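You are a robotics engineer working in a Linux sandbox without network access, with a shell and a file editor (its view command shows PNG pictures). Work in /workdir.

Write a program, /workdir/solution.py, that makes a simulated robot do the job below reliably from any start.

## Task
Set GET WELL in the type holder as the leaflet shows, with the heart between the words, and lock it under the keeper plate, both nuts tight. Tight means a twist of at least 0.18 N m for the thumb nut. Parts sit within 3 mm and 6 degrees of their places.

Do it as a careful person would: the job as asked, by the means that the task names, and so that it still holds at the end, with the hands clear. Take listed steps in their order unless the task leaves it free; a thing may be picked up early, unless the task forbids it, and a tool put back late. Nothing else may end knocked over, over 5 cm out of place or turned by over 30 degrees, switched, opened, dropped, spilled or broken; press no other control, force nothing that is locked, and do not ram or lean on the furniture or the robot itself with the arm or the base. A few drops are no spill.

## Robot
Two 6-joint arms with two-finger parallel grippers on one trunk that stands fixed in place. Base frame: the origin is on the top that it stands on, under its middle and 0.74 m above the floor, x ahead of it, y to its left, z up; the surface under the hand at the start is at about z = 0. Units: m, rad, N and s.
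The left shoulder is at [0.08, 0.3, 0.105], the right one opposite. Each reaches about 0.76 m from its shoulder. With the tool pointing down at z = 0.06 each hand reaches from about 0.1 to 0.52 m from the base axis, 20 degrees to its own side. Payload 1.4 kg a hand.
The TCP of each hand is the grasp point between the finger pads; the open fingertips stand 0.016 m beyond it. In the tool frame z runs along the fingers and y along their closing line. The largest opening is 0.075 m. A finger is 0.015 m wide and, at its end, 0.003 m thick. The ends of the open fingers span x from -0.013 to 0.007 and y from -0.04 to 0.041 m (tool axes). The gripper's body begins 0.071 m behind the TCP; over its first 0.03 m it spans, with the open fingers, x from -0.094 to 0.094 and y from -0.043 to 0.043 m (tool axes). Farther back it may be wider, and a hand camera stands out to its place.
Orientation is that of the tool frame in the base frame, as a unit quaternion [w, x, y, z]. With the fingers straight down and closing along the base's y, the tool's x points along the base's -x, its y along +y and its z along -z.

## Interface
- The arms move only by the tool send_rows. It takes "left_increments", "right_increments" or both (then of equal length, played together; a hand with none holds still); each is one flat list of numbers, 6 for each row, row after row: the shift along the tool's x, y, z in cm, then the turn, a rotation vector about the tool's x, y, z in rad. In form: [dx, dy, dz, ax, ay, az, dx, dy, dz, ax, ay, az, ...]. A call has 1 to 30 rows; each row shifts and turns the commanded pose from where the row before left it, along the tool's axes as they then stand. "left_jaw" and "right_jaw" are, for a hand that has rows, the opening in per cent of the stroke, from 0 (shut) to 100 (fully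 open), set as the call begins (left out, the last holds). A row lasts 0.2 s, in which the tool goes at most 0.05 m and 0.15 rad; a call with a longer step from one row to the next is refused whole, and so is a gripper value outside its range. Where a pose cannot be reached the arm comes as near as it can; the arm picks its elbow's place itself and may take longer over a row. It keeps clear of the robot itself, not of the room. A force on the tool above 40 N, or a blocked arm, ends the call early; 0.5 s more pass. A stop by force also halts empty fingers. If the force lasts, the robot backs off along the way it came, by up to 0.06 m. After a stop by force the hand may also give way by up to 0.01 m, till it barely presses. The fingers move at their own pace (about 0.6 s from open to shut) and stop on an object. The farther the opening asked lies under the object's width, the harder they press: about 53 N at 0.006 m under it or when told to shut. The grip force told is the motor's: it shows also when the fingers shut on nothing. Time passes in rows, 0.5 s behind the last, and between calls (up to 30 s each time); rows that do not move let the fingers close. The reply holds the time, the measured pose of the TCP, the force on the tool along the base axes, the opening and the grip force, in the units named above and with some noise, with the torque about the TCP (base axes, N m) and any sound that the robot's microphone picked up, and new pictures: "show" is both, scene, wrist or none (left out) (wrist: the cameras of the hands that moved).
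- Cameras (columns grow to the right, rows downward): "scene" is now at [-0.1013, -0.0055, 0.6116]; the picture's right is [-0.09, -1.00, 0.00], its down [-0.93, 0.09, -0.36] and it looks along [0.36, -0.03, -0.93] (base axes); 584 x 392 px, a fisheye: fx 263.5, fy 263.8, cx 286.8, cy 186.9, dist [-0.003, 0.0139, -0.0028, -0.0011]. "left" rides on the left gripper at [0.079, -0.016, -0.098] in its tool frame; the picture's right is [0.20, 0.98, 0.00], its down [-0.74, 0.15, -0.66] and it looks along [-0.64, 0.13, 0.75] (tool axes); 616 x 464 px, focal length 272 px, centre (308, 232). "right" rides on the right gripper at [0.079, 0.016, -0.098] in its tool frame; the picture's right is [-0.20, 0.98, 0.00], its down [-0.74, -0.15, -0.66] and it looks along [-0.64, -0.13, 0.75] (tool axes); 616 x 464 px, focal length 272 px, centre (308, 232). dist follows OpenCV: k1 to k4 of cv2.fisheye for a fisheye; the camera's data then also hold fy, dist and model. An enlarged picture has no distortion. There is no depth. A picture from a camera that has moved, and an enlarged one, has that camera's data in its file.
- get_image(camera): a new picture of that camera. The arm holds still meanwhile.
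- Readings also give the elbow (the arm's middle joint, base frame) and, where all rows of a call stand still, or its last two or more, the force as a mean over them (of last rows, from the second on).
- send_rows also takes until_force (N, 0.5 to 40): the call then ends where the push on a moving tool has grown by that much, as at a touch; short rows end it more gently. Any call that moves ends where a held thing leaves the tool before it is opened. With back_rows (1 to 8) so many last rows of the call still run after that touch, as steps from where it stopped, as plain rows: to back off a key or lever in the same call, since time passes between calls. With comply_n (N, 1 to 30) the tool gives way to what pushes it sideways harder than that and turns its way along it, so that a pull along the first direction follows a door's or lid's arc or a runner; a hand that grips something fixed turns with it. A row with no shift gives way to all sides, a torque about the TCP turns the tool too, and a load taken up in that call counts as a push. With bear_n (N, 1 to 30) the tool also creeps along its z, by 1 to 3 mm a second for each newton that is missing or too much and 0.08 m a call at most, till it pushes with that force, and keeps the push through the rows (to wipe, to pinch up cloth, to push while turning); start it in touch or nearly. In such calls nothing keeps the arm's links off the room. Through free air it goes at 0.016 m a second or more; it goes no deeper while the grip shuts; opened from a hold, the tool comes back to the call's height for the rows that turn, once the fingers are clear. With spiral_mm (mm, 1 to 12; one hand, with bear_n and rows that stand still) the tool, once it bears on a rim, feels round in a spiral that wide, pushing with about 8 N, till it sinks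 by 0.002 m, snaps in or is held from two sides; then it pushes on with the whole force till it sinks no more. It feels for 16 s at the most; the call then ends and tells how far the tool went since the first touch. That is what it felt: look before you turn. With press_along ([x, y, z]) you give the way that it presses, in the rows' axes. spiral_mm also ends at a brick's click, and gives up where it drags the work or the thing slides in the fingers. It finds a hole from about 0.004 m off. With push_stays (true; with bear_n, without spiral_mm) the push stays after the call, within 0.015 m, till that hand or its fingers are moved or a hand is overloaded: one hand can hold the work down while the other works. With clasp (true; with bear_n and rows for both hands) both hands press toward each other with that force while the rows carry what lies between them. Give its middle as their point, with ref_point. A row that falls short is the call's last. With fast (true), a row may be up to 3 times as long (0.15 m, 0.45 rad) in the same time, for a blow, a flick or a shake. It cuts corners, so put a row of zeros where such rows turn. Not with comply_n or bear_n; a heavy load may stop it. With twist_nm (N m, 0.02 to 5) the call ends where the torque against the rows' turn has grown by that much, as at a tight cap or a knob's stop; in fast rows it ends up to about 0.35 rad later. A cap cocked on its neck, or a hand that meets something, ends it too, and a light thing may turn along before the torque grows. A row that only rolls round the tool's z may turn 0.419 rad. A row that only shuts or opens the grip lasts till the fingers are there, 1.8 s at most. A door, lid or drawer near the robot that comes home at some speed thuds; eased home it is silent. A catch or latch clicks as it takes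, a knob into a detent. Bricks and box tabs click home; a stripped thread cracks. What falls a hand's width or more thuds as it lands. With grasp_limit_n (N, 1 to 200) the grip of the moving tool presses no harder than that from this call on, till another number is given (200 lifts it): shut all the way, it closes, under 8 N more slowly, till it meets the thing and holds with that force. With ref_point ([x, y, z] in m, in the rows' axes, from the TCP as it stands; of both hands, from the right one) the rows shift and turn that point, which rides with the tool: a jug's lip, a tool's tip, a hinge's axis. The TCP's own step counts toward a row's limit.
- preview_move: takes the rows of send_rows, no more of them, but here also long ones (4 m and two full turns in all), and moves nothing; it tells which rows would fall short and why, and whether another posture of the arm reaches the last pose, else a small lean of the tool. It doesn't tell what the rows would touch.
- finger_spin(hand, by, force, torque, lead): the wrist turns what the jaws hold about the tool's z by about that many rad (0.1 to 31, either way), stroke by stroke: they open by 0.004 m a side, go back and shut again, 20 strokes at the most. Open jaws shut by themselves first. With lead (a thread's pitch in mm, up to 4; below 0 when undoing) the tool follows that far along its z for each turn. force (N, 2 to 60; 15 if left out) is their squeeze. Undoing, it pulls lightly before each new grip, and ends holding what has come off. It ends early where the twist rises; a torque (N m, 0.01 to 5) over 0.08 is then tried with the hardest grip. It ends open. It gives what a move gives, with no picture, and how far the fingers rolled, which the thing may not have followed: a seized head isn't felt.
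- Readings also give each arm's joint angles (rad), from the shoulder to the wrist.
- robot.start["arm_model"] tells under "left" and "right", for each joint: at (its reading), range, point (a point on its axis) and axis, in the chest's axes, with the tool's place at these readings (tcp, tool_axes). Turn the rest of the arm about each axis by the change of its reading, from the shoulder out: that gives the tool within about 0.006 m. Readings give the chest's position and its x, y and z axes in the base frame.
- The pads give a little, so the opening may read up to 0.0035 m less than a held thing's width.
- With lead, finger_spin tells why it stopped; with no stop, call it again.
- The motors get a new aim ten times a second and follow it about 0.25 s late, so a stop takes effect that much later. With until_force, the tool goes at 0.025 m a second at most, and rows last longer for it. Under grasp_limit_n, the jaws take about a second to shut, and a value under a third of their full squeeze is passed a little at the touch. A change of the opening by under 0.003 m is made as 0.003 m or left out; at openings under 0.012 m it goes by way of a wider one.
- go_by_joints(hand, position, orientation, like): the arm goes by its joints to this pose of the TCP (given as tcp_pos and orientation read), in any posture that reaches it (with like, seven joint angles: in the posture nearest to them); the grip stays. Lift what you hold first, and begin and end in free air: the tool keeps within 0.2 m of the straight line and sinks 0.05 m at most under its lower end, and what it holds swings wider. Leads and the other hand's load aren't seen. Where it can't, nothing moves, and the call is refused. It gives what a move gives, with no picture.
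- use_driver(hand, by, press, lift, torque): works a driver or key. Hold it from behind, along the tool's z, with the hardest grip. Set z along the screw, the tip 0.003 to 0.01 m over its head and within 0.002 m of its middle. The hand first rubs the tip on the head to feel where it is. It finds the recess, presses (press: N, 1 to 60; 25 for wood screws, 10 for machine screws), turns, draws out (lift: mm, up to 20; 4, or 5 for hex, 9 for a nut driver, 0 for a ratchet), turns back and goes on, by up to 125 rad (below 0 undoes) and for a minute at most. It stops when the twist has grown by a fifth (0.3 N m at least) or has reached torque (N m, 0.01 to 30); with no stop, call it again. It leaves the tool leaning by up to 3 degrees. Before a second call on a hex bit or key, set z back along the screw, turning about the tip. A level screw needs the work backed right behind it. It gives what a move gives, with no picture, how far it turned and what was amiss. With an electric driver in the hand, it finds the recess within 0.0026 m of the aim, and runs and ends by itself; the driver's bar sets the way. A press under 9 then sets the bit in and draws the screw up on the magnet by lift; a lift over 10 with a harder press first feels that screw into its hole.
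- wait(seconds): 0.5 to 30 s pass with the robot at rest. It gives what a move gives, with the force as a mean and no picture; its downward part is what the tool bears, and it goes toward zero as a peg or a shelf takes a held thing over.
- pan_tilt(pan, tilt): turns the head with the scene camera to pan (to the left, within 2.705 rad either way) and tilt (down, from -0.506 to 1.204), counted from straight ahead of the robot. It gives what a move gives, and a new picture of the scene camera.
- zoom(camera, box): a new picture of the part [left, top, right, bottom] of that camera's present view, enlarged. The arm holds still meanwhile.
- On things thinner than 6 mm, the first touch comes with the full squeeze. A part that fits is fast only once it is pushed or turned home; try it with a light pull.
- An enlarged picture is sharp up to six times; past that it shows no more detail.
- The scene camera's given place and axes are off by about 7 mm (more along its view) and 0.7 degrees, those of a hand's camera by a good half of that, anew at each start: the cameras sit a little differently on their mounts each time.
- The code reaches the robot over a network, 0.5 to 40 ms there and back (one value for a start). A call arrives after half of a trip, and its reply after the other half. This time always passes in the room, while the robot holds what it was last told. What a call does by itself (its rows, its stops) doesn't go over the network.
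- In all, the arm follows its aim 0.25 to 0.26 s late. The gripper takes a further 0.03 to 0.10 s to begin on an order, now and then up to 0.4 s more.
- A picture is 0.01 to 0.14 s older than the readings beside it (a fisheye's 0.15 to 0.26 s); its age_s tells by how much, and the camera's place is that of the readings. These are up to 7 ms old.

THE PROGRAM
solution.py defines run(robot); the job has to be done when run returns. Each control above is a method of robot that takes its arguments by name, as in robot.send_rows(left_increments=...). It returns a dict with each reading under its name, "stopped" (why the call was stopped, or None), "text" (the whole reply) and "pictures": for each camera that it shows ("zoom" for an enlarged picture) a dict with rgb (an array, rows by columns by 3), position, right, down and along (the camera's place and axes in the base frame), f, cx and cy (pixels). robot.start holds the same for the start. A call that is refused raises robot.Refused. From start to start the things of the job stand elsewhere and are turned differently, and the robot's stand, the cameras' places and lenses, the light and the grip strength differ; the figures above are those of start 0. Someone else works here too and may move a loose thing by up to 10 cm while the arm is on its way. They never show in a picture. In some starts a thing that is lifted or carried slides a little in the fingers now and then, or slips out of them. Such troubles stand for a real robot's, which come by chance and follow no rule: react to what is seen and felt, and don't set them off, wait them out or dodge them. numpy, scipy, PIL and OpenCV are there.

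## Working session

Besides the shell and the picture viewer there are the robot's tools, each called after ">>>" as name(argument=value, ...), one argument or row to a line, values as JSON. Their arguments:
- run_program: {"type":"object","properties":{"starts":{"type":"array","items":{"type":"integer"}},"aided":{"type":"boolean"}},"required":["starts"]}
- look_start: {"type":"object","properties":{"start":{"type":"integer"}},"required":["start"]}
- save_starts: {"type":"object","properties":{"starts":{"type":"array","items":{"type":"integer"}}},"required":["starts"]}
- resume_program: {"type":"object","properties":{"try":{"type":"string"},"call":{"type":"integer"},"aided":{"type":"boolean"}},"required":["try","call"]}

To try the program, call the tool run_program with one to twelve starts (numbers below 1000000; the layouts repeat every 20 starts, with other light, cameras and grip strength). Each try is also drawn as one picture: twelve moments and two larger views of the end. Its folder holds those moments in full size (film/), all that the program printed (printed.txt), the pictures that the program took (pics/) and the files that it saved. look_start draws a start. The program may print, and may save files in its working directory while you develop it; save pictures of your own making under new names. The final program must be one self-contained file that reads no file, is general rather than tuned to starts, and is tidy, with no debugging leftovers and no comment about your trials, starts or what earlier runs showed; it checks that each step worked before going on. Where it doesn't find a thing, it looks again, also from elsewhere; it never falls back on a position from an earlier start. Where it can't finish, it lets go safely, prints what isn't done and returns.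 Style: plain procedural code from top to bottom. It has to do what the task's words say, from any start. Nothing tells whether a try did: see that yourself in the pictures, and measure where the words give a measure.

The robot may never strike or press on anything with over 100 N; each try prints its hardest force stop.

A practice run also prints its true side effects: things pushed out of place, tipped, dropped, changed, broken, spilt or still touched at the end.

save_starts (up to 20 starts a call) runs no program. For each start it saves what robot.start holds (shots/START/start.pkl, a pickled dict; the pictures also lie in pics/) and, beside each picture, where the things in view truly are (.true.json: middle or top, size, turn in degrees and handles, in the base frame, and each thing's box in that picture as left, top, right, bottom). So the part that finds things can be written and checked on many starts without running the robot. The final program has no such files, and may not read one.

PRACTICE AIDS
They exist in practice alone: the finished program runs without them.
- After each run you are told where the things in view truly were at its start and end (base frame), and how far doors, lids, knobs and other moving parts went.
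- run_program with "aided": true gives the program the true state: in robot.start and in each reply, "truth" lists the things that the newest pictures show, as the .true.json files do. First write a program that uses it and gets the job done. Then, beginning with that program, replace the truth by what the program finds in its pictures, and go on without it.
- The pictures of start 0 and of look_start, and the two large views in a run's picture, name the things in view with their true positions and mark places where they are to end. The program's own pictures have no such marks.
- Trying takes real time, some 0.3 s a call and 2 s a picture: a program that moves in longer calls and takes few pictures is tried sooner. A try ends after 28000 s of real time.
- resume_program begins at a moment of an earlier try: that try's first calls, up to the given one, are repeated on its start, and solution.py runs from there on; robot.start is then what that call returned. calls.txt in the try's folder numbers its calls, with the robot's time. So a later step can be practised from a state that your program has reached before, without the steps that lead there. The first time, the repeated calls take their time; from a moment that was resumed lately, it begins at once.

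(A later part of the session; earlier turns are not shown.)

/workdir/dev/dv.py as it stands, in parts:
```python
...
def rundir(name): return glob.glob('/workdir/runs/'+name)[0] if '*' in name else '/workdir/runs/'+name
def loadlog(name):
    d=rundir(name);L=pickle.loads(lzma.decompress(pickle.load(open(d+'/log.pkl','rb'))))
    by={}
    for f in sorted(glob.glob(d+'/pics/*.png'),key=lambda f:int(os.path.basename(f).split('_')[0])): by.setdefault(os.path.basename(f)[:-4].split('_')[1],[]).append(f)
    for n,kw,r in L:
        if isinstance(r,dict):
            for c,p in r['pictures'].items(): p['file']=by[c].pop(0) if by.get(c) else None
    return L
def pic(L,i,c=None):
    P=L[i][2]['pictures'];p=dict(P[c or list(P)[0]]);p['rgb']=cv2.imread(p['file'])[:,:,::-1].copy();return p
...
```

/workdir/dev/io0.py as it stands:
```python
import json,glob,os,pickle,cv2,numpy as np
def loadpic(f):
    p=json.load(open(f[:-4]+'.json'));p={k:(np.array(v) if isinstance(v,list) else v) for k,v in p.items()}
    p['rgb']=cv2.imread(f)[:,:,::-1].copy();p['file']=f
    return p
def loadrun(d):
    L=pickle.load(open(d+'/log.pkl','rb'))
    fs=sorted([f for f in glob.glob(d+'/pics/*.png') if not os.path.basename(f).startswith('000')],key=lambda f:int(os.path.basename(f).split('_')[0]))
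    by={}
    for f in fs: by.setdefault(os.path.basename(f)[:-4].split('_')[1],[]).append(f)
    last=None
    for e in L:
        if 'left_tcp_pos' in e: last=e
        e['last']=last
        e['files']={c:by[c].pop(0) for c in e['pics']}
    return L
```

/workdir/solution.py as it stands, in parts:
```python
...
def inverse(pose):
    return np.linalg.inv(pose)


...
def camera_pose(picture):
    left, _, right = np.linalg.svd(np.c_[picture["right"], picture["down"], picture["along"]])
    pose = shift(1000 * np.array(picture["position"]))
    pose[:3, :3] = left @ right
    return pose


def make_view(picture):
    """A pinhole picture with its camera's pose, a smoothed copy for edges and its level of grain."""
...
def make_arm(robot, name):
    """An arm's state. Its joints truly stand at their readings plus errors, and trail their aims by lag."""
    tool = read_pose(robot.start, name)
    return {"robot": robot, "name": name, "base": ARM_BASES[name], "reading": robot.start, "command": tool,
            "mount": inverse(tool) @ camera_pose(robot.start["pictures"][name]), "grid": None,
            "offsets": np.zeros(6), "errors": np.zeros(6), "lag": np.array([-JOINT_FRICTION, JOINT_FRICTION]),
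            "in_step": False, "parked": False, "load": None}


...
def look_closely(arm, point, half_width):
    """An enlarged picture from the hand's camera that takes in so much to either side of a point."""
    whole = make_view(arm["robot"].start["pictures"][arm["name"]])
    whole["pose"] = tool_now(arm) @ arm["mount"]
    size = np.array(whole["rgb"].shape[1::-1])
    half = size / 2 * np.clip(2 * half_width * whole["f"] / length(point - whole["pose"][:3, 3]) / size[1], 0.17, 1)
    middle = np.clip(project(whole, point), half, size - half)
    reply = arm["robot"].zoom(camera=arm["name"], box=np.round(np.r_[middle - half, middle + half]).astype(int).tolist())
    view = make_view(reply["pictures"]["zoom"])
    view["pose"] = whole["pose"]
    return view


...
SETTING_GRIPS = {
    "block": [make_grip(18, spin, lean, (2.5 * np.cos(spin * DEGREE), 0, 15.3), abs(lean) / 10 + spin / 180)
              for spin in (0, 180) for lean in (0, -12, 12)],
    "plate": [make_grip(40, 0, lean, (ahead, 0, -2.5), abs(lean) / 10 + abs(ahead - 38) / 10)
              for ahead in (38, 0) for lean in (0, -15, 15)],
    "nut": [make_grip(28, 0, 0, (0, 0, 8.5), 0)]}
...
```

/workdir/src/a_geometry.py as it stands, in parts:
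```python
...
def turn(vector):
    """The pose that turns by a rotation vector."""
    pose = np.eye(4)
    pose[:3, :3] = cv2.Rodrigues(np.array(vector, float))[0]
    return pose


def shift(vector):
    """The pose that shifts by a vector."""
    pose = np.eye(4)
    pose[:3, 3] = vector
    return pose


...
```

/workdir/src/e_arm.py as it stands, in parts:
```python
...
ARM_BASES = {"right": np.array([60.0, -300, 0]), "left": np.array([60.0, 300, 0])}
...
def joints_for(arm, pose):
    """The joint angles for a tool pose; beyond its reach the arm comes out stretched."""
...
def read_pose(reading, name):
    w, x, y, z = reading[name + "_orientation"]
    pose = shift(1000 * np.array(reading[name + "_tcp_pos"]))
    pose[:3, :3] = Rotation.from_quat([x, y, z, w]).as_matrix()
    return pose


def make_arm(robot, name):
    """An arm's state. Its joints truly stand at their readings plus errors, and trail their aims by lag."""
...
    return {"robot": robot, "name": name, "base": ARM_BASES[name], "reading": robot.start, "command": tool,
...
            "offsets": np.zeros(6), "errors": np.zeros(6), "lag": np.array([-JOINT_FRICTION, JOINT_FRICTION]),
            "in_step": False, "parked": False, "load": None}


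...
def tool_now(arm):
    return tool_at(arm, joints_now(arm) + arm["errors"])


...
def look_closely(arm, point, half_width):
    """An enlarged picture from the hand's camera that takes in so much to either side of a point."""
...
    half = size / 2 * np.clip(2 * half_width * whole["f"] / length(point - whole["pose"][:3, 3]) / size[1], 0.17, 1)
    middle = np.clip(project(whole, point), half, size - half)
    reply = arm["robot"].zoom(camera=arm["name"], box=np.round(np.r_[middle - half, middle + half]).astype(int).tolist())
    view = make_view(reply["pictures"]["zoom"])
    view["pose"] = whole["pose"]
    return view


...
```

```bash
cd /workdir; cat > dev/rp.py <<'E'
"""replay: rp(run, upto, code='own'|'new') -> (globals, world); snapshot for resume"""
from dv import *
import io,contextlib,base64,zlib
class Halt(BaseException): pass
class Replay:
    class Refused(Exception): pass
    def __init__(s,L,upto): s.L=L;s.i=0;s.upto=upto;s.start=s.get(0)
    def get(s,i):
        r=s.L[i][2]
        if isinstance(r,str): raise s.Refused(r)
        return {**r,'pictures':{c:pic(s.L,i,c) for c in r['pictures']}}
    def __getattr__(s,name):
        def f(**kw):
            s.i+=1
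            if s.i>s.upto or s.i>=len(s.L): raise Halt()
            assert s.L[s.i][0]==name,(s.i,name,s.L[s.i][0])
            return s.get(s.i)
        return f
def rp(run,upto,hook=None,quiet=True):
    g={'REPLAY':1};exec(compile(open(rundir(run)+'/solution.py').read(),'sol','exec'),g);W=[]
    f=g['make_way'];g['make_way']=lambda w,*a:(W.append(w),f(w,*a))[1]
    if hook: hook(g)
    with contextlib.redirect_stdout(io.StringIO()) if quiet else contextlib.nullcontext():
        try: g['_run'](g['Spy'](Replay(loadlog(run),upto)))
        except Halt: pass
    return g,W[-1]
def freeze(g,w):
    w['robot']=None
    for a in w['arms'].values():
        a['robot']=None;a['reading']={k:v for k,v in a['reading'].items() if k!='pictures'}
    for t in w['things']:
        if 'grip' in t: t['gi']=[i for i,x in enumerate(g['SETTING_GRIPS'][t['kind']]) if x is t['grip']]
    return pickle.dumps(w)
if __name__=='__main__':
    run,upto=sys.argv[1],int(sys.argv[2]);g,w=rp(run,upto);L=loadlog(run)
    for n,a in w['arms'].items():
        v=make_view(pic(L,0,n));a.setdefault('lens',{'f':v['f'],'centre':v['centre'],'size':np.array(v['rgb'].shape[1::-1])})
    open('/workdir/dev/st_%s_%d.py'%(run,upto),'w').write("STATE=%r\n"%base64.b64encode(zlib.compress(freeze(g,w))))
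E
cat >> dev/shim.py <<'E'
def thaw(robot):
    import zlib
    w=_pk.loads(zlib.decompress(_b64.b64decode(STATE)));w['robot']=robot
    for a in w['arms'].values(): a['robot']=robot
    for t in w['things']:
        for i in t.pop('gi',[]): t['grip']=SETTING_GRIPS[t['kind']][i]
    return w
E
python - <<'E'
s=open('/workdir/src/e_arm.py').read()
s=s.replace('''    tool = read_pose(robot.start, name)
''','''    tool, view = read_pose(robot.start, name), make_view(robot.start["pictures"][name])
    lens = {"f": view["f"], "centre": view["centre"], "size": np.array(view["rgb"].shape[1::-1])}
''').replace('''"mount": inverse(tool) @ camera_pose(robot.start["pictures"][name]), "grid": None,''','''"mount": inverse(tool) @ view["pose"], "lens": lens, "grid": None,''')
s=s.replace('''    whole = make_view(arm["robot"].start["pictures"][arm["name"]])
    whole["pose"] = tool_now(arm) @ arm["mount"]
    size = np.array(whole["rgb"].shape[1::-1])
''','''    whole, size = {**arm["lens"], "pose": tool_now(arm) @ arm["mount"]}, arm["lens"]["size"]
''')
open('/workdir/src/e_arm.py','w').write(s)
E
cd dev; time python rp.py 010_start3 801; ls -la st_*
```

```text
-rw-r--r-- 1 agent agent 8210 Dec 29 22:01 st_010_start3_801.py
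real	0m46.279s
user	0m45.927s
sys	0m0.779s
```

```bash
cd /workdir/dev; cat > a20.py <<'E'
from dv import *
def track(L,h):
    arm={'base':ARM_BASES[h]};cmd=None;out={};pa=pj=np.zeros(6)
    for i,(n,kw,r) in enumerate(L):
        if n=='go_by_joints' and kw['hand']==h: cmd=read_pose({h+'_orientation':kw['orientation'],h+'_tcp_pos':kw['position']},h)
        if n=='send_rows' and h+'_increments' in kw and isinstance(r,dict):
            for row in np.reshape(kw[h+'_increments'],(-1,6)): cmd=cmd@shift(row[:3]*10)@turn(row[3:])
            j=joints_for(arm,read_pose(r,h));a=joints_for(arm,cmd);out[i]=(a,j,pa,pj,len(kw[h+'_increments'])//6,r);pa,pj=a,j
    return out
if __name__=='__main__':
    L=loadlog(sys.argv[1]);T=track(L,'right');np.set_printoptions(formatter={'float':lambda x:'%5.1f'%x})
    for rng in sys.argv[2:]:
        lo,hi=map(int,rng.split('-'));print()
        for i,(a,j,pa,pj,n,r) in T.items():
            if lo<=i<=hi: print(i,n,'dA',((a-pa)*1e3),'dJ',((j-pj)*1e3),'lag',((a-j)*1e3),'Fz',r['right_force'][2])
E
python a20.py 010_start3 741-760 619-640 379-391
```

```text
741 3 dA [  2.6  69.3 -77.4 -15.1   6.8  -6.3] dJ [  1.6  65.5 -42.4 -16.6   3.6  -4.9] lag [  0.5  16.8  -7.7 -28.3   7.6  -9.7] Fz -0.4
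742 2 dA [ -0.0   5.0  42.1  -3.5   2.8  -1.9] dJ [  0.4  -7.0  29.5 -20.4   5.0  -1.2] lag [  0.2  28.8   4.9 -11.4   5.5 -10.4] Fz 0.8
743 3 dA [  1.4  41.1 -38.8 -17.9 -15.7   0.2] dJ [  1.2  40.9  -6.4 -15.6  -4.6  -4.6] lag [  0.4  29.0 -27.4 -13.7  -5.6  -5.5] Fz -0.4
744 2 dA [  0.0   4.5 -11.7  22.4  14.4  19.4] dJ [ -0.7  -1.0  -4.1  -4.8   3.5   3.6] lag [  1.1  34.4 -35.0  13.5   5.2  10.3] Fz -1.3
746 2 dA [  3.3  31.6 -11.8 -46.5 -15.1 -19.2] dJ [  0.9  28.6 -26.5 -23.4  -2.6  -3.6] lag [  3.4  37.5 -20.4  -9.7  -7.3  -5.3] Fz -0.6
747 2 dA [  3.3   6.8  39.1  26.1  -1.2  -0.0] dJ [  4.0  19.0   7.5   2.4  -2.1   1.5] lag [  2.7  25.2  11.2  14.0  -6.4  -6.8] Fz 3.8
748 2 dA [ -0.0 -51.1 -37.9  -0.0  -0.0  -0.5] dJ [  0.5   7.2 -39.1  18.0  -4.1  -3.7] lag [  2.2 -33.1  12.4  -3.9  -2.3  -3.7] Fz 0.2
749 2 dA [ -7.9 -13.2  36.3 -25.5  12.8  16.8] dJ [ -4.9 -12.7  34.6 -12.2   5.2   3.2] lag [ -0.8 -33.5  14.2 -17.2   5.3  10.0] Fz -0.5
750 2 dA [  7.5  -1.7   1.1  -3.1  -0.0  -0.0] dJ [  3.7 -15.2  24.8 -18.7   0.4   1.5] lag [  3.0 -20.0  -9.5  -1.6   4.9   8.5] Fz -0.2
751 2 dA [ -0.0  52.5 -20.3  28.9   0.0 -15.3] dJ [  1.2  10.8 -21.9  20.0  -0.8   1.0] lag [  1.8  21.6  -7.8   7.2   5.7  -7.9] Fz -1.1
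753 2 dA [  0.0   6.8 -24.2  10.5 -12.7  -2.2] dJ [  0.4  29.4 -66.4  33.4  -2.1  -2.9] lag [  1.4  -1.0  34.4 -15.6  -4.8  -7.2] Fz -0.4
754 2 dA [ -0.0 -41.4  22.9 -18.4   0.0  -1.4] dJ [ -0.2 -17.5  35.0 -15.8  -0.5  -7.0] lag [  1.6 -24.9  22.3 -18.3  -4.3  -1.7] Fz 1.2
755 2 dA [  0.0   0.0   3.4  -4.8  11.0  17.7] dJ [  0.5   3.9  15.3  -6.3   1.2   3.1] lag [  1.1 -28.7  10.4 -16.8   5.4  12.9] Fz 0.9
756 2 dA [  0.0  -0.6 -15.8  -1.0   0.0   1.6] dJ [ -0.4   9.6 -58.0  11.0   1.1   3.2] lag [  1.5 -39.0  52.6 -28.9   4.3  11.4] Fz -0.4
757 2 dA [  0.0 -14.5  25.7 -12.7 -11.0   0.0] dJ [ -0.9 -25.8  84.1 -31.7   0.2   3.1] lag [  2.3 -27.7  -5.8  -9.9  -7.0   8.3] Fz -0.1
758 2 dA [ -0.0  47.2 -21.9  26.6  -1.3 -15.9] dJ [  0.7   0.3   7.8  -0.9  -1.9  -1.1] lag [  1.7  19.2 -35.6  17.6  -6.4  -6.4] Fz 1.6
759 4 dA [  0.0   0.0   0.0   0.0   0.0   0.0] dJ [ -0.5  -0.4   0.8  -0.4   0.2   0.5] lag [  2.2  19.7 -36.4  18.0  -6.6  -6.9] Fz 0.7
760 4 dA [  0.0 -20.7 -210.1 182.3  -0.0  -0.0] dJ [  0.6 -14.4 -239.3 172.7  -2.7  -6.7] lag [  1.6  13.4  -7.2  27.5  -3.9  -0.1] Fz 0.0

619 2 dA [  4.2   4.5  20.0 -26.9 -14.2  -2.3] dJ [  4.6  13.1  12.2 -22.2  -1.7  -1.4] lag [ 11.1   4.6  19.6 -24.6  -4.4 -12.5] Fz -0.1
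620 2 dA [  0.0 -34.5   7.8  -5.2   0.0  -3.3] dJ [  5.4 -15.2  16.6 -13.1  -0.2  -3.6] lag [  5.8 -14.7  10.9 -16.8  -4.1 -12.2] Fz -1.4
621 2 dA [-12.7  32.7 -37.1  35.0   0.0   0.0] dJ [ -5.3   0.5  -2.1   8.5  -0.2   0.3] lag [ -1.7  17.5 -24.2   9.8  -3.9 -12.5] Fz -1.3
622 2 dA [  0.0   9.1  -2.2 -31.8   0.0   0.0] dJ [  2.9  17.4 -11.4  -0.1  -0.5  -2.3] lag [ -4.6   9.1 -14.9 -21.9  -3.4 -10.2] Fz -0.8
623 2 dA [  0.5 -36.0  35.9  -3.0  12.6  19.7] dJ [  0.4 -13.4   8.1  -9.5   1.5  -1.8] lag [ -4.4 -13.6  12.9 -15.4   7.7  11.3] Fz 0.2
624 2 dA [ -2.3  31.0  -0.0  32.9   0.0   4.2] dJ [ -2.2   3.7   2.1   8.4   1.1   5.0] lag [ -4.5  13.7  10.8   9.1   6.6  10.6] Fz 0.3
627 2 dA [ -1.2  -1.3   0.0 -28.5 -12.5   0.1] dJ [  1.0   2.6  -0.5   1.5  -1.4   0.8] lag [ -6.7   9.9  11.3 -20.9  -4.5   9.9] Fz 0.9
628 2 dA [ -3.9   0.0   0.0  -5.7   0.0   2.3] dJ [ -2.7  -1.7   1.6 -10.6   0.1  -1.2] lag [ -7.9  11.6   9.7 -16.0  -4.6  13.4] Fz -0.3
629 2 dA [ -0.7   0.9 -29.5  30.8   0.0   2.5] dJ [  0.8   0.3  -1.0   6.9  -2.2   7.0] lag [ -9.3  12.1 -18.8   7.8  -2.4   8.9] Fz -1.1
632 2 dA [ -2.7   0.0   0.4  -0.7   0.0 -21.3] dJ [ -1.9  -0.4  -0.0   0.2  -0.0  -3.7] lag [-10.1  12.5 -18.4   6.9  -2.4  -8.7] Fz -1.5
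633 2 dA [ -2.5   0.7  -3.2   0.0   0.0  20.7] dJ [ -7.9   2.0  -4.9   4.0   0.5   3.7] lag [ -4.7  11.2 -16.7   2.9  -2.8   8.3] Fz -1.7
634 2 dA [ 21.0   0.0  31.8 -24.0   0.0 -20.8] dJ [ 13.1   3.6   0.9  -0.6   1.8  -1.4] lag [  3.2   7.6  14.3 -20.4  -4.6 -11.1] Fz 0.4
635 2 dA [-18.0 -27.7   1.3  -2.4  -2.1   0.0] dJ [ -5.4  -1.2   0.5  -4.3  -2.1  -3.5] lag [ -9.3 -18.8  15.1 -18.6  -4.5  -7.6] Fz -0.1
636 2 dA [ -1.6  -3.3   0.0  29.1   0.0  19.4] dJ [ -5.4  -7.2   2.7   1.5   1.7   2.3] lag [ -5.4 -14.9  12.4   8.9  -6.3   9.6] Fz -0.3
637 2 dA [ 14.7  30.4 -31.8  -0.0   0.3   0.0] dJ [ 10.9   7.9  -5.4   4.7  -1.6  -0.3] lag [ -1.7   7.6 -14.0   4.3  -4.3   9.9] Fz -1.8
640 2 dA [ -0.0   2.9  35.0 -32.5   0.0   0.0] dJ [  0.4  -3.8  14.1 -17.5  -1.3   0.4] lag [ -2.1  14.3   6.9 -10.7  -3.0   9.4] Fz -0.3

379 2 dA [ -1.0   8.5  18.5 -24.5  -1.0   0.0] dJ [  0.2  12.9   5.9 -18.7  -3.9  -0.6] lag [-11.0   9.5  13.9 -12.5 -13.4  10.9] Fz 0.2
380 2 dA [ -2.3 -28.8   8.8  -5.2   0.0  -0.0] dJ [ -4.4  -2.2  14.9 -14.9  -0.3  -1.2] lag [ -9.0 -17.1   7.8  -2.8 -13.1  12.1] Fz 0.4
381 2 dA [ 12.5  29.3 -27.1  26.3  19.8   0.9] dJ [  4.3   0.8  -1.3   4.4   2.1   4.1] lag [ -0.7  11.5 -18.1  19.0   4.6   8.8] Fz -0.8
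382 2 dA [-11.3  -0.0   0.0   2.0 -20.2 -17.4] dJ [ -7.1   0.2  -0.2   3.7  -0.7  -0.3] lag [ -4.9  11.3 -17.9  17.3 -14.9  -8.2] Fz 0.2
383 2 dA [ 10.0  -0.0   0.0  -0.0   0.0  -1.8] dJ [  2.9  -0.1  -0.5   2.8   0.3  -0.2] lag [  2.1  11.4 -17.4  14.5 -15.2  -9.8] Fz -1.3
384 2 dA [  1.2  -0.0   0.0 -23.7   0.0  -1.6] dJ [  1.9   1.6  -3.2   0.2  -1.4  -4.7] lag [  1.4   9.8 -14.2  -9.3 -13.8  -6.7] Fz -1.3
387 2 dA [  5.0   0.8   0.0  -0.8   0.0  -1.5] dJ [  0.3  -1.5   1.0  -1.8   2.0   1.5] lag [  6.2  12.2 -15.2  -8.3 -15.8  -9.6] Fz -1.5
388 2 dA [  5.6   3.6  -0.0  -2.1  -0.6  -3.5] dJ [  6.4  -0.6   0.4  -4.9  -1.0  -6.1] lag [  5.3  16.3 -15.6  -5.5 -15.4  -7.0] Fz -0.2
389 2 dA [  0.0   4.2   0.0  26.2   0.0  19.3] dJ [  1.8   4.3  -0.3   2.1  -2.0   1.9] lag [  3.6  16.2 -15.4  18.5 -13.4  10.4] Fz -1.2
```

```bash
cd /workdir && wc -l src/*.py && cat build.sh && cat src/a_geometry.py src/b_things.py
```

```text
   94 src/a_geometry.py
  133 src/b_things.py
  250 src/c_vision.py
  169 src/d_find.py
  306 src/e_arm.py
  130 src/f_survey.py
  162 src/g_plan.py
  342 src/h_task.py
 1586 total
#!/bin/bash
# build.sh [extra dev files...]  -> dev build ; build.sh final -> clean
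cd /workdir
if [ "$1" = final ]; then cat src/[a-y]_*.py > solution.py; else cat src/[a-y]_*.py dev/shim.py "$@" > solution.py; fi
python -m py_compile solution.py && wc -l solution.py
"""Sets GET, a heart and WELL in the type holder and locks the row under the keeper plate.

Lengths are in millimetres and angles in radians, in the base frame. A pose is a 4 x 4 matrix.
"""
import itertools

import cv2
import numpy as np
from scipy.optimize import least_squares
from scipy.spatial import ConvexHull
from scipy.spatial.transform import Rotation

# ---------------------------------------------------------------- poses

X, Y, Z = np.eye(3)
DEGREE = np.pi / 180


def turn(vector):
    """The pose that turns by a rotation vector."""
    pose = np.eye(4)
    pose[:3, :3] = cv2.Rodrigues(np.array(vector, float))[0]
    return pose


def shift(vector):
    """The pose that shifts by a vector."""
    pose = np.eye(4)
    pose[:3, 3] = vector
    return pose


def inverse(pose):
    return np.linalg.inv(pose)


def length(vector):
    return np.linalg.norm(vector, axis=-1)


def unit(vector):
    return vector / np.maximum(length(vector), 1e-12)[..., None]


def wrap(value, period=2 * np.pi):
    return (value + period / 2) % period - period / 2


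def apply(pose, points):
    return np.asarray(points, float) @ pose[:3, :3].T + pose[:3, 3]


def turn_of(pose):
    return Rotation.from_matrix(pose[:3, :3]).as_rotvec()


def heading(pose):
    return np.arctan2(pose[1, 0], pose[0, 0])


def tilt_of(pose):
    return np.arccos(np.clip(pose[2, 2], -1, 1))


def nudged(pose, step):
    """The pose shifted by step[:3] and turned about its own origin by step[3:], both along the base axes."""
    result = turn(step[3:]) @ pose
    result[:3, 3] = pose[:3, 3] + step[:3]
    return result


def difference(pose, origin):
    """The step that nudges origin into pose."""
    return np.r_[pose[:3, 3] - origin[:3, 3], turn_of(pose @ inverse(origin))]


def standing(x, y, z, angle):
    return shift([x, y, z]) @ turn(Z * angle)


def box(half_x, half_y, low, high):
    """The corners of a box that is centred on the z axis."""
    return np.array(list(itertools.product((-half_x, half_x), (-half_y, half_y), (low, high))), float)


def drum(radius, low, high, sides=12):
    """The corners of a prism round the z axis."""
    angles = np.arange(sides) * 2 * np.pi / sides
    return np.array([(radius * np.cos(a), radius * np.sin(a), z) for a in angles for z in (low, high)])


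DOWNWARD = turn(Y * np.pi)


# ---------------------------------------------------------------- the things of the job

ROW = ("G", "E", "T", "heart", "W", "E", "L", "L")
MAT_TOP, GRID = 6.0, 25.0
HOLDER_TOP, POCKET_PITCH, POCKET_DEPTH = 23.0, 19.6, 7.0
STUD_X, STUD_TOP = 104.0, 22.0
SHOULDER, BLOCK_TOP = 12.4, 24.4
PLATE_SEAT, PLATE_THICKNESS, REST_TOP = 5.0, 6.0, 15.0
NUT_HEIGHT, THREAD_PITCH, TIGHT = 18.0, 1.0, 0.18
FINGERTIP = 16.0


def edge(start, end, face, other_face=None, step=1.5, trim=0.8):
    """Points of a straight edge, each with the edge's direction and the normals of the faces that meet there."""
    start, end = np.array(start, float), np.array(end, float)
    way, size = unit(end - start), length(end - start)
    points = start + np.linspace(trim, size - trim, max(2, int(size / step)))[:, None] * way
    rest = np.r_[way, face, face if other_face is None else other_face]
    return np.c_[points, np.tile(rest, (len(points), 1))]


def rim(half_x, half_y, z, face, other_face=None, at=(0, 0), **spacing):
    """The edges of a level rectangle; a face is given by the outward and the upward part of its normal."""
    sides = []
    for out in (X, Y, -X, -Y):
        middle, half = np.r_[at, z] + out * [half_x, half_y, 0], np.cross(Z, out) * [half_x, half_y, 0]
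        normals = [out * outward + Z * upward for outward, upward in (face, other_face or face)]
        sides.append(edge(middle - half, middle + half, *normals, **spacing))
    return np.vstack(sides)


def posts(half_x, half_y, low, high):
    """The upright edges of a box."""
    return np.vstack([edge((sx * half_x, sy * half_y, low), (sx * half_x, sy * half_y, high), sx * X, sy * Y)
                      for sx in (-1, 1) for sy in (-1, 1)])


def ring(radius, z, face, at=(0, 0), count=32):
    """The edge of a level circle."""
    angles = np.arange(count) * 2 * np.pi / count
    out = np.c_[np.cos(angles), np.sin(angles), 0 * angles]
    normals = out * face[0] + Z * face[1]
    return np.c_[np.r_[at, z] + radius * out, np.cross(Z, out), normals, normals]


def make_shape(edges, solids=(), cores=()):
    """edges show in pictures, solids hide other things, and cores hide the shape's own edges."""
    return {"edges": np.vstack(edges), "solids": list(solids), "cores": list(cores)}


UP, SIDE, DOWN, BEVEL, UNDERCUT, INSIDE = (0, 1), (1, 0), (0, -1), (0.7, 0.7), (0.8, -0.6), (-1, 0)
POCKET_XS = (np.arange(len(ROW)) - (len(ROW) - 1) / 2) * POCKET_PITCH
STUD_XS = (-STUD_X, STUD_X)

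# A block's origin is under its foot, and y points to the top of its letter.
BLOCK = make_shape(
    [rim(7.28, 8.26, BLOCK_TOP, UP, BEVEL), rim(8.03, 9.01, 23.67, SIDE, BEVEL), rim(8.03, 9.01, 12.25, SIDE),
     rim(7.72, 12.68, SHOULDER, UP, BEVEL), rim(8.06, 13.02, 12.1, SIDE, BEVEL), rim(8.06, 13.02, 1.66, SIDE, UNDERCUT),
     rim(7.0, 12.0, 0, DOWN, UNDERCUT), posts(8, 12.96, 1.66, 12), posts(8, 8.98, SHOULDER, 23.7)],
    [box(8.3, 13.3, 0.5, 12.7), box(8.3, 9.3, 12, 24.7)], [box(7.3, 12.3, 0.9, 11.8), box(7.4, 8.4, 5, 23.7)])

# The holder's origin is in its top face, x runs along the row and the red stripe lies at -y.
HOLDER = make_shape(
    [rim(124, 36, 0, UP, trim=6, step=2), rim(125, 37, -1, BEVEL, trim=6, step=2),
     rim(90, 1.95, 0, UP, at=(0, -32.45), step=2)]
    + [rim(9.08, 14.08, 0, UP, at=(x, 0), step=2) for x in POCKET_XS]
    + [rim(8.25, 13.28, -1.15, INSIDE, at=(x, 0), step=2, trim=2) for x in POCKET_XS]
    + [ring(*circle, (x, 0)) for x in STUD_XS for circle in ((12, 3.5, BEVEL), (12, 0, (1, -0.2)))]
    + [ring(1.95, STUD_TOP, UP, (x, 0), 12) for x in STUD_XS],
    [box(125, 37, -17, 0)] + [drum(3.3, 0, STUD_TOP) + X * x for x in STUD_XS],
    [drum(radius, 0, top) + X * x for x in STUD_XS for radius, top in ((11.4, 3.4), (2.9, 20.5))])

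# The plate's and a nut's origins are in their undersides.
PLATE = make_shape(
    [rim(118, 20, 5.55, UP, trim=7, step=2.5), rim(118, 20, 1, SIDE, trim=7, step=2.5),
     rim(78, 9.87, 5.55, UP, trim=2, step=2.5), rim(77.3, 9.5, 1.5, INSIDE, trim=2, step=2.5)]
    + [ring(3.44, 5.6, UP, (x, 0), 20) for x in STUD_XS],
    [box(118.5, 5.7, 0, 6) + Y * y for y in (-14.8, 14.8)] + [box(20.7, 20, 0, 6) + X * x for x in (-97.8, 97.8)],
    [box(116, 4.5, 1.5, 5.2) + Y * y for y in (-14.8, 14.8)])
NUT = make_shape(
    [ring(13.05, NUT_HEIGHT, UP, count=48), ring(14.05, 17, BEVEL, count=48), ring(14.05, 9, (1, -0.1), count=48),
     ring(3.73, NUT_HEIGHT, UP, count=40)],
    [drum(14.8, 8, NUT_HEIGHT), drum(8, 0, 9)], [drum(13, 9.5, 17.5)])


def finger_shape(gap):
    """Both fingers in the tool's frame: the outline that a hand camera sees when they are wide open, and their bulk."""
    inner = [(4, 0, 16), (-6.15, 0, 16), (-17.25, 0, 4), (-25.7, 0, -8), (-34.1, 0, -20)]
    outer = [(5, 3.3, 11), (4.9, 5.7, -2), (5, 7.7, -13)]
    tip = [(6, -0.3, 16.5), (-7, -0.3, 16.5), (6, 3.2, 16.5), (-7, 3.2, 16.5)]
    waist = [(7, -0.3, -14), (-31, -0.3, -14), (6.5, 8.6, -14), (-31, 6, -14)]
    root = [(12, 2, -72), (-62, 2, -72), (12, 30, -52), (12, 22, -72), (-62, 16, -72)]
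    edges, solids = [], []
    for side in (-1, 1):
        lines = [(np.array(line) + Y * gap / 2) * [1, side, 1] for line in (inner, outer, tip + waist, waist + root)]
        edges += [edge(start, end, X, -Z, step=1) for line in lines[:2] for start, end in zip(line, line[1:])]
        solids += lines[2:]
    return make_shape(edges, solids)


def sign_masks(step):
    """Pictures of the signs that a block may bear, as they lie on its face."""
    def arc(start, end):
        angles = np.linspace(start, end, 24) * DEGREE
        return np.c_[4.75 * np.cos(angles), 5.3 * np.sin(angles)]

    def bar(y, left, right):
        return [(left, y), (right, y)]

    def stem(x, top=5.1):
        return [(x, -5.1), (x, top)]

    strokes = {"E": [stem(-3.9), bar(5.2, -3.9, 3.8), bar(0, -3.9, 3.2), bar(-5.2, -3.9, 4.1)],
               "F": [stem(-3.4), bar(5.2, -3.4, 3.8), bar(-0.6, -3.4, 3.6)],
               "L": [stem(-3.4), bar(-5.2, -3.4, 3.8)],
               "T": [stem(0), bar(5.2, -4.4, 4.4)],
               "W": [[(-5.6, 5.3), (-3, -5.3), (0, 5.3), (3, -5.3), (5.6, 5.3)]],
               "C": [arc(38, 322)],
               "G": [arc(40, 322), [(1.7, -0.7), (4.7, -0.7), (4.7, -3.6)]]}
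    t = np.linspace(0, 2 * np.pi, 60)
    heart = 0.42 * np.c_[16 * np.sin(t) ** 3, 13 * np.cos(t) - 5 * np.cos(2 * t) - 2 * np.cos(3 * t) - np.cos(4 * t) + 2.5]
    masks = {}
    for name, lines in {**strokes, "heart": [heart]}.items():
        canvas = np.zeros((180, 160), np.uint8)
        lines = [np.round(np.array(line) * [10, -10] + [80, 90]).astype(np.int32) for line in lines]
        if name == "heart":
            cv2.fillPoly(canvas, lines, 255)
        else:
            cv2.polylines(canvas, lines, False, 255, 24)
        masks[name] = cv2.resize(canvas, (round(16 / step), round(18 / step)), interpolation=cv2.INTER_AREA) / 255
    return masks
```

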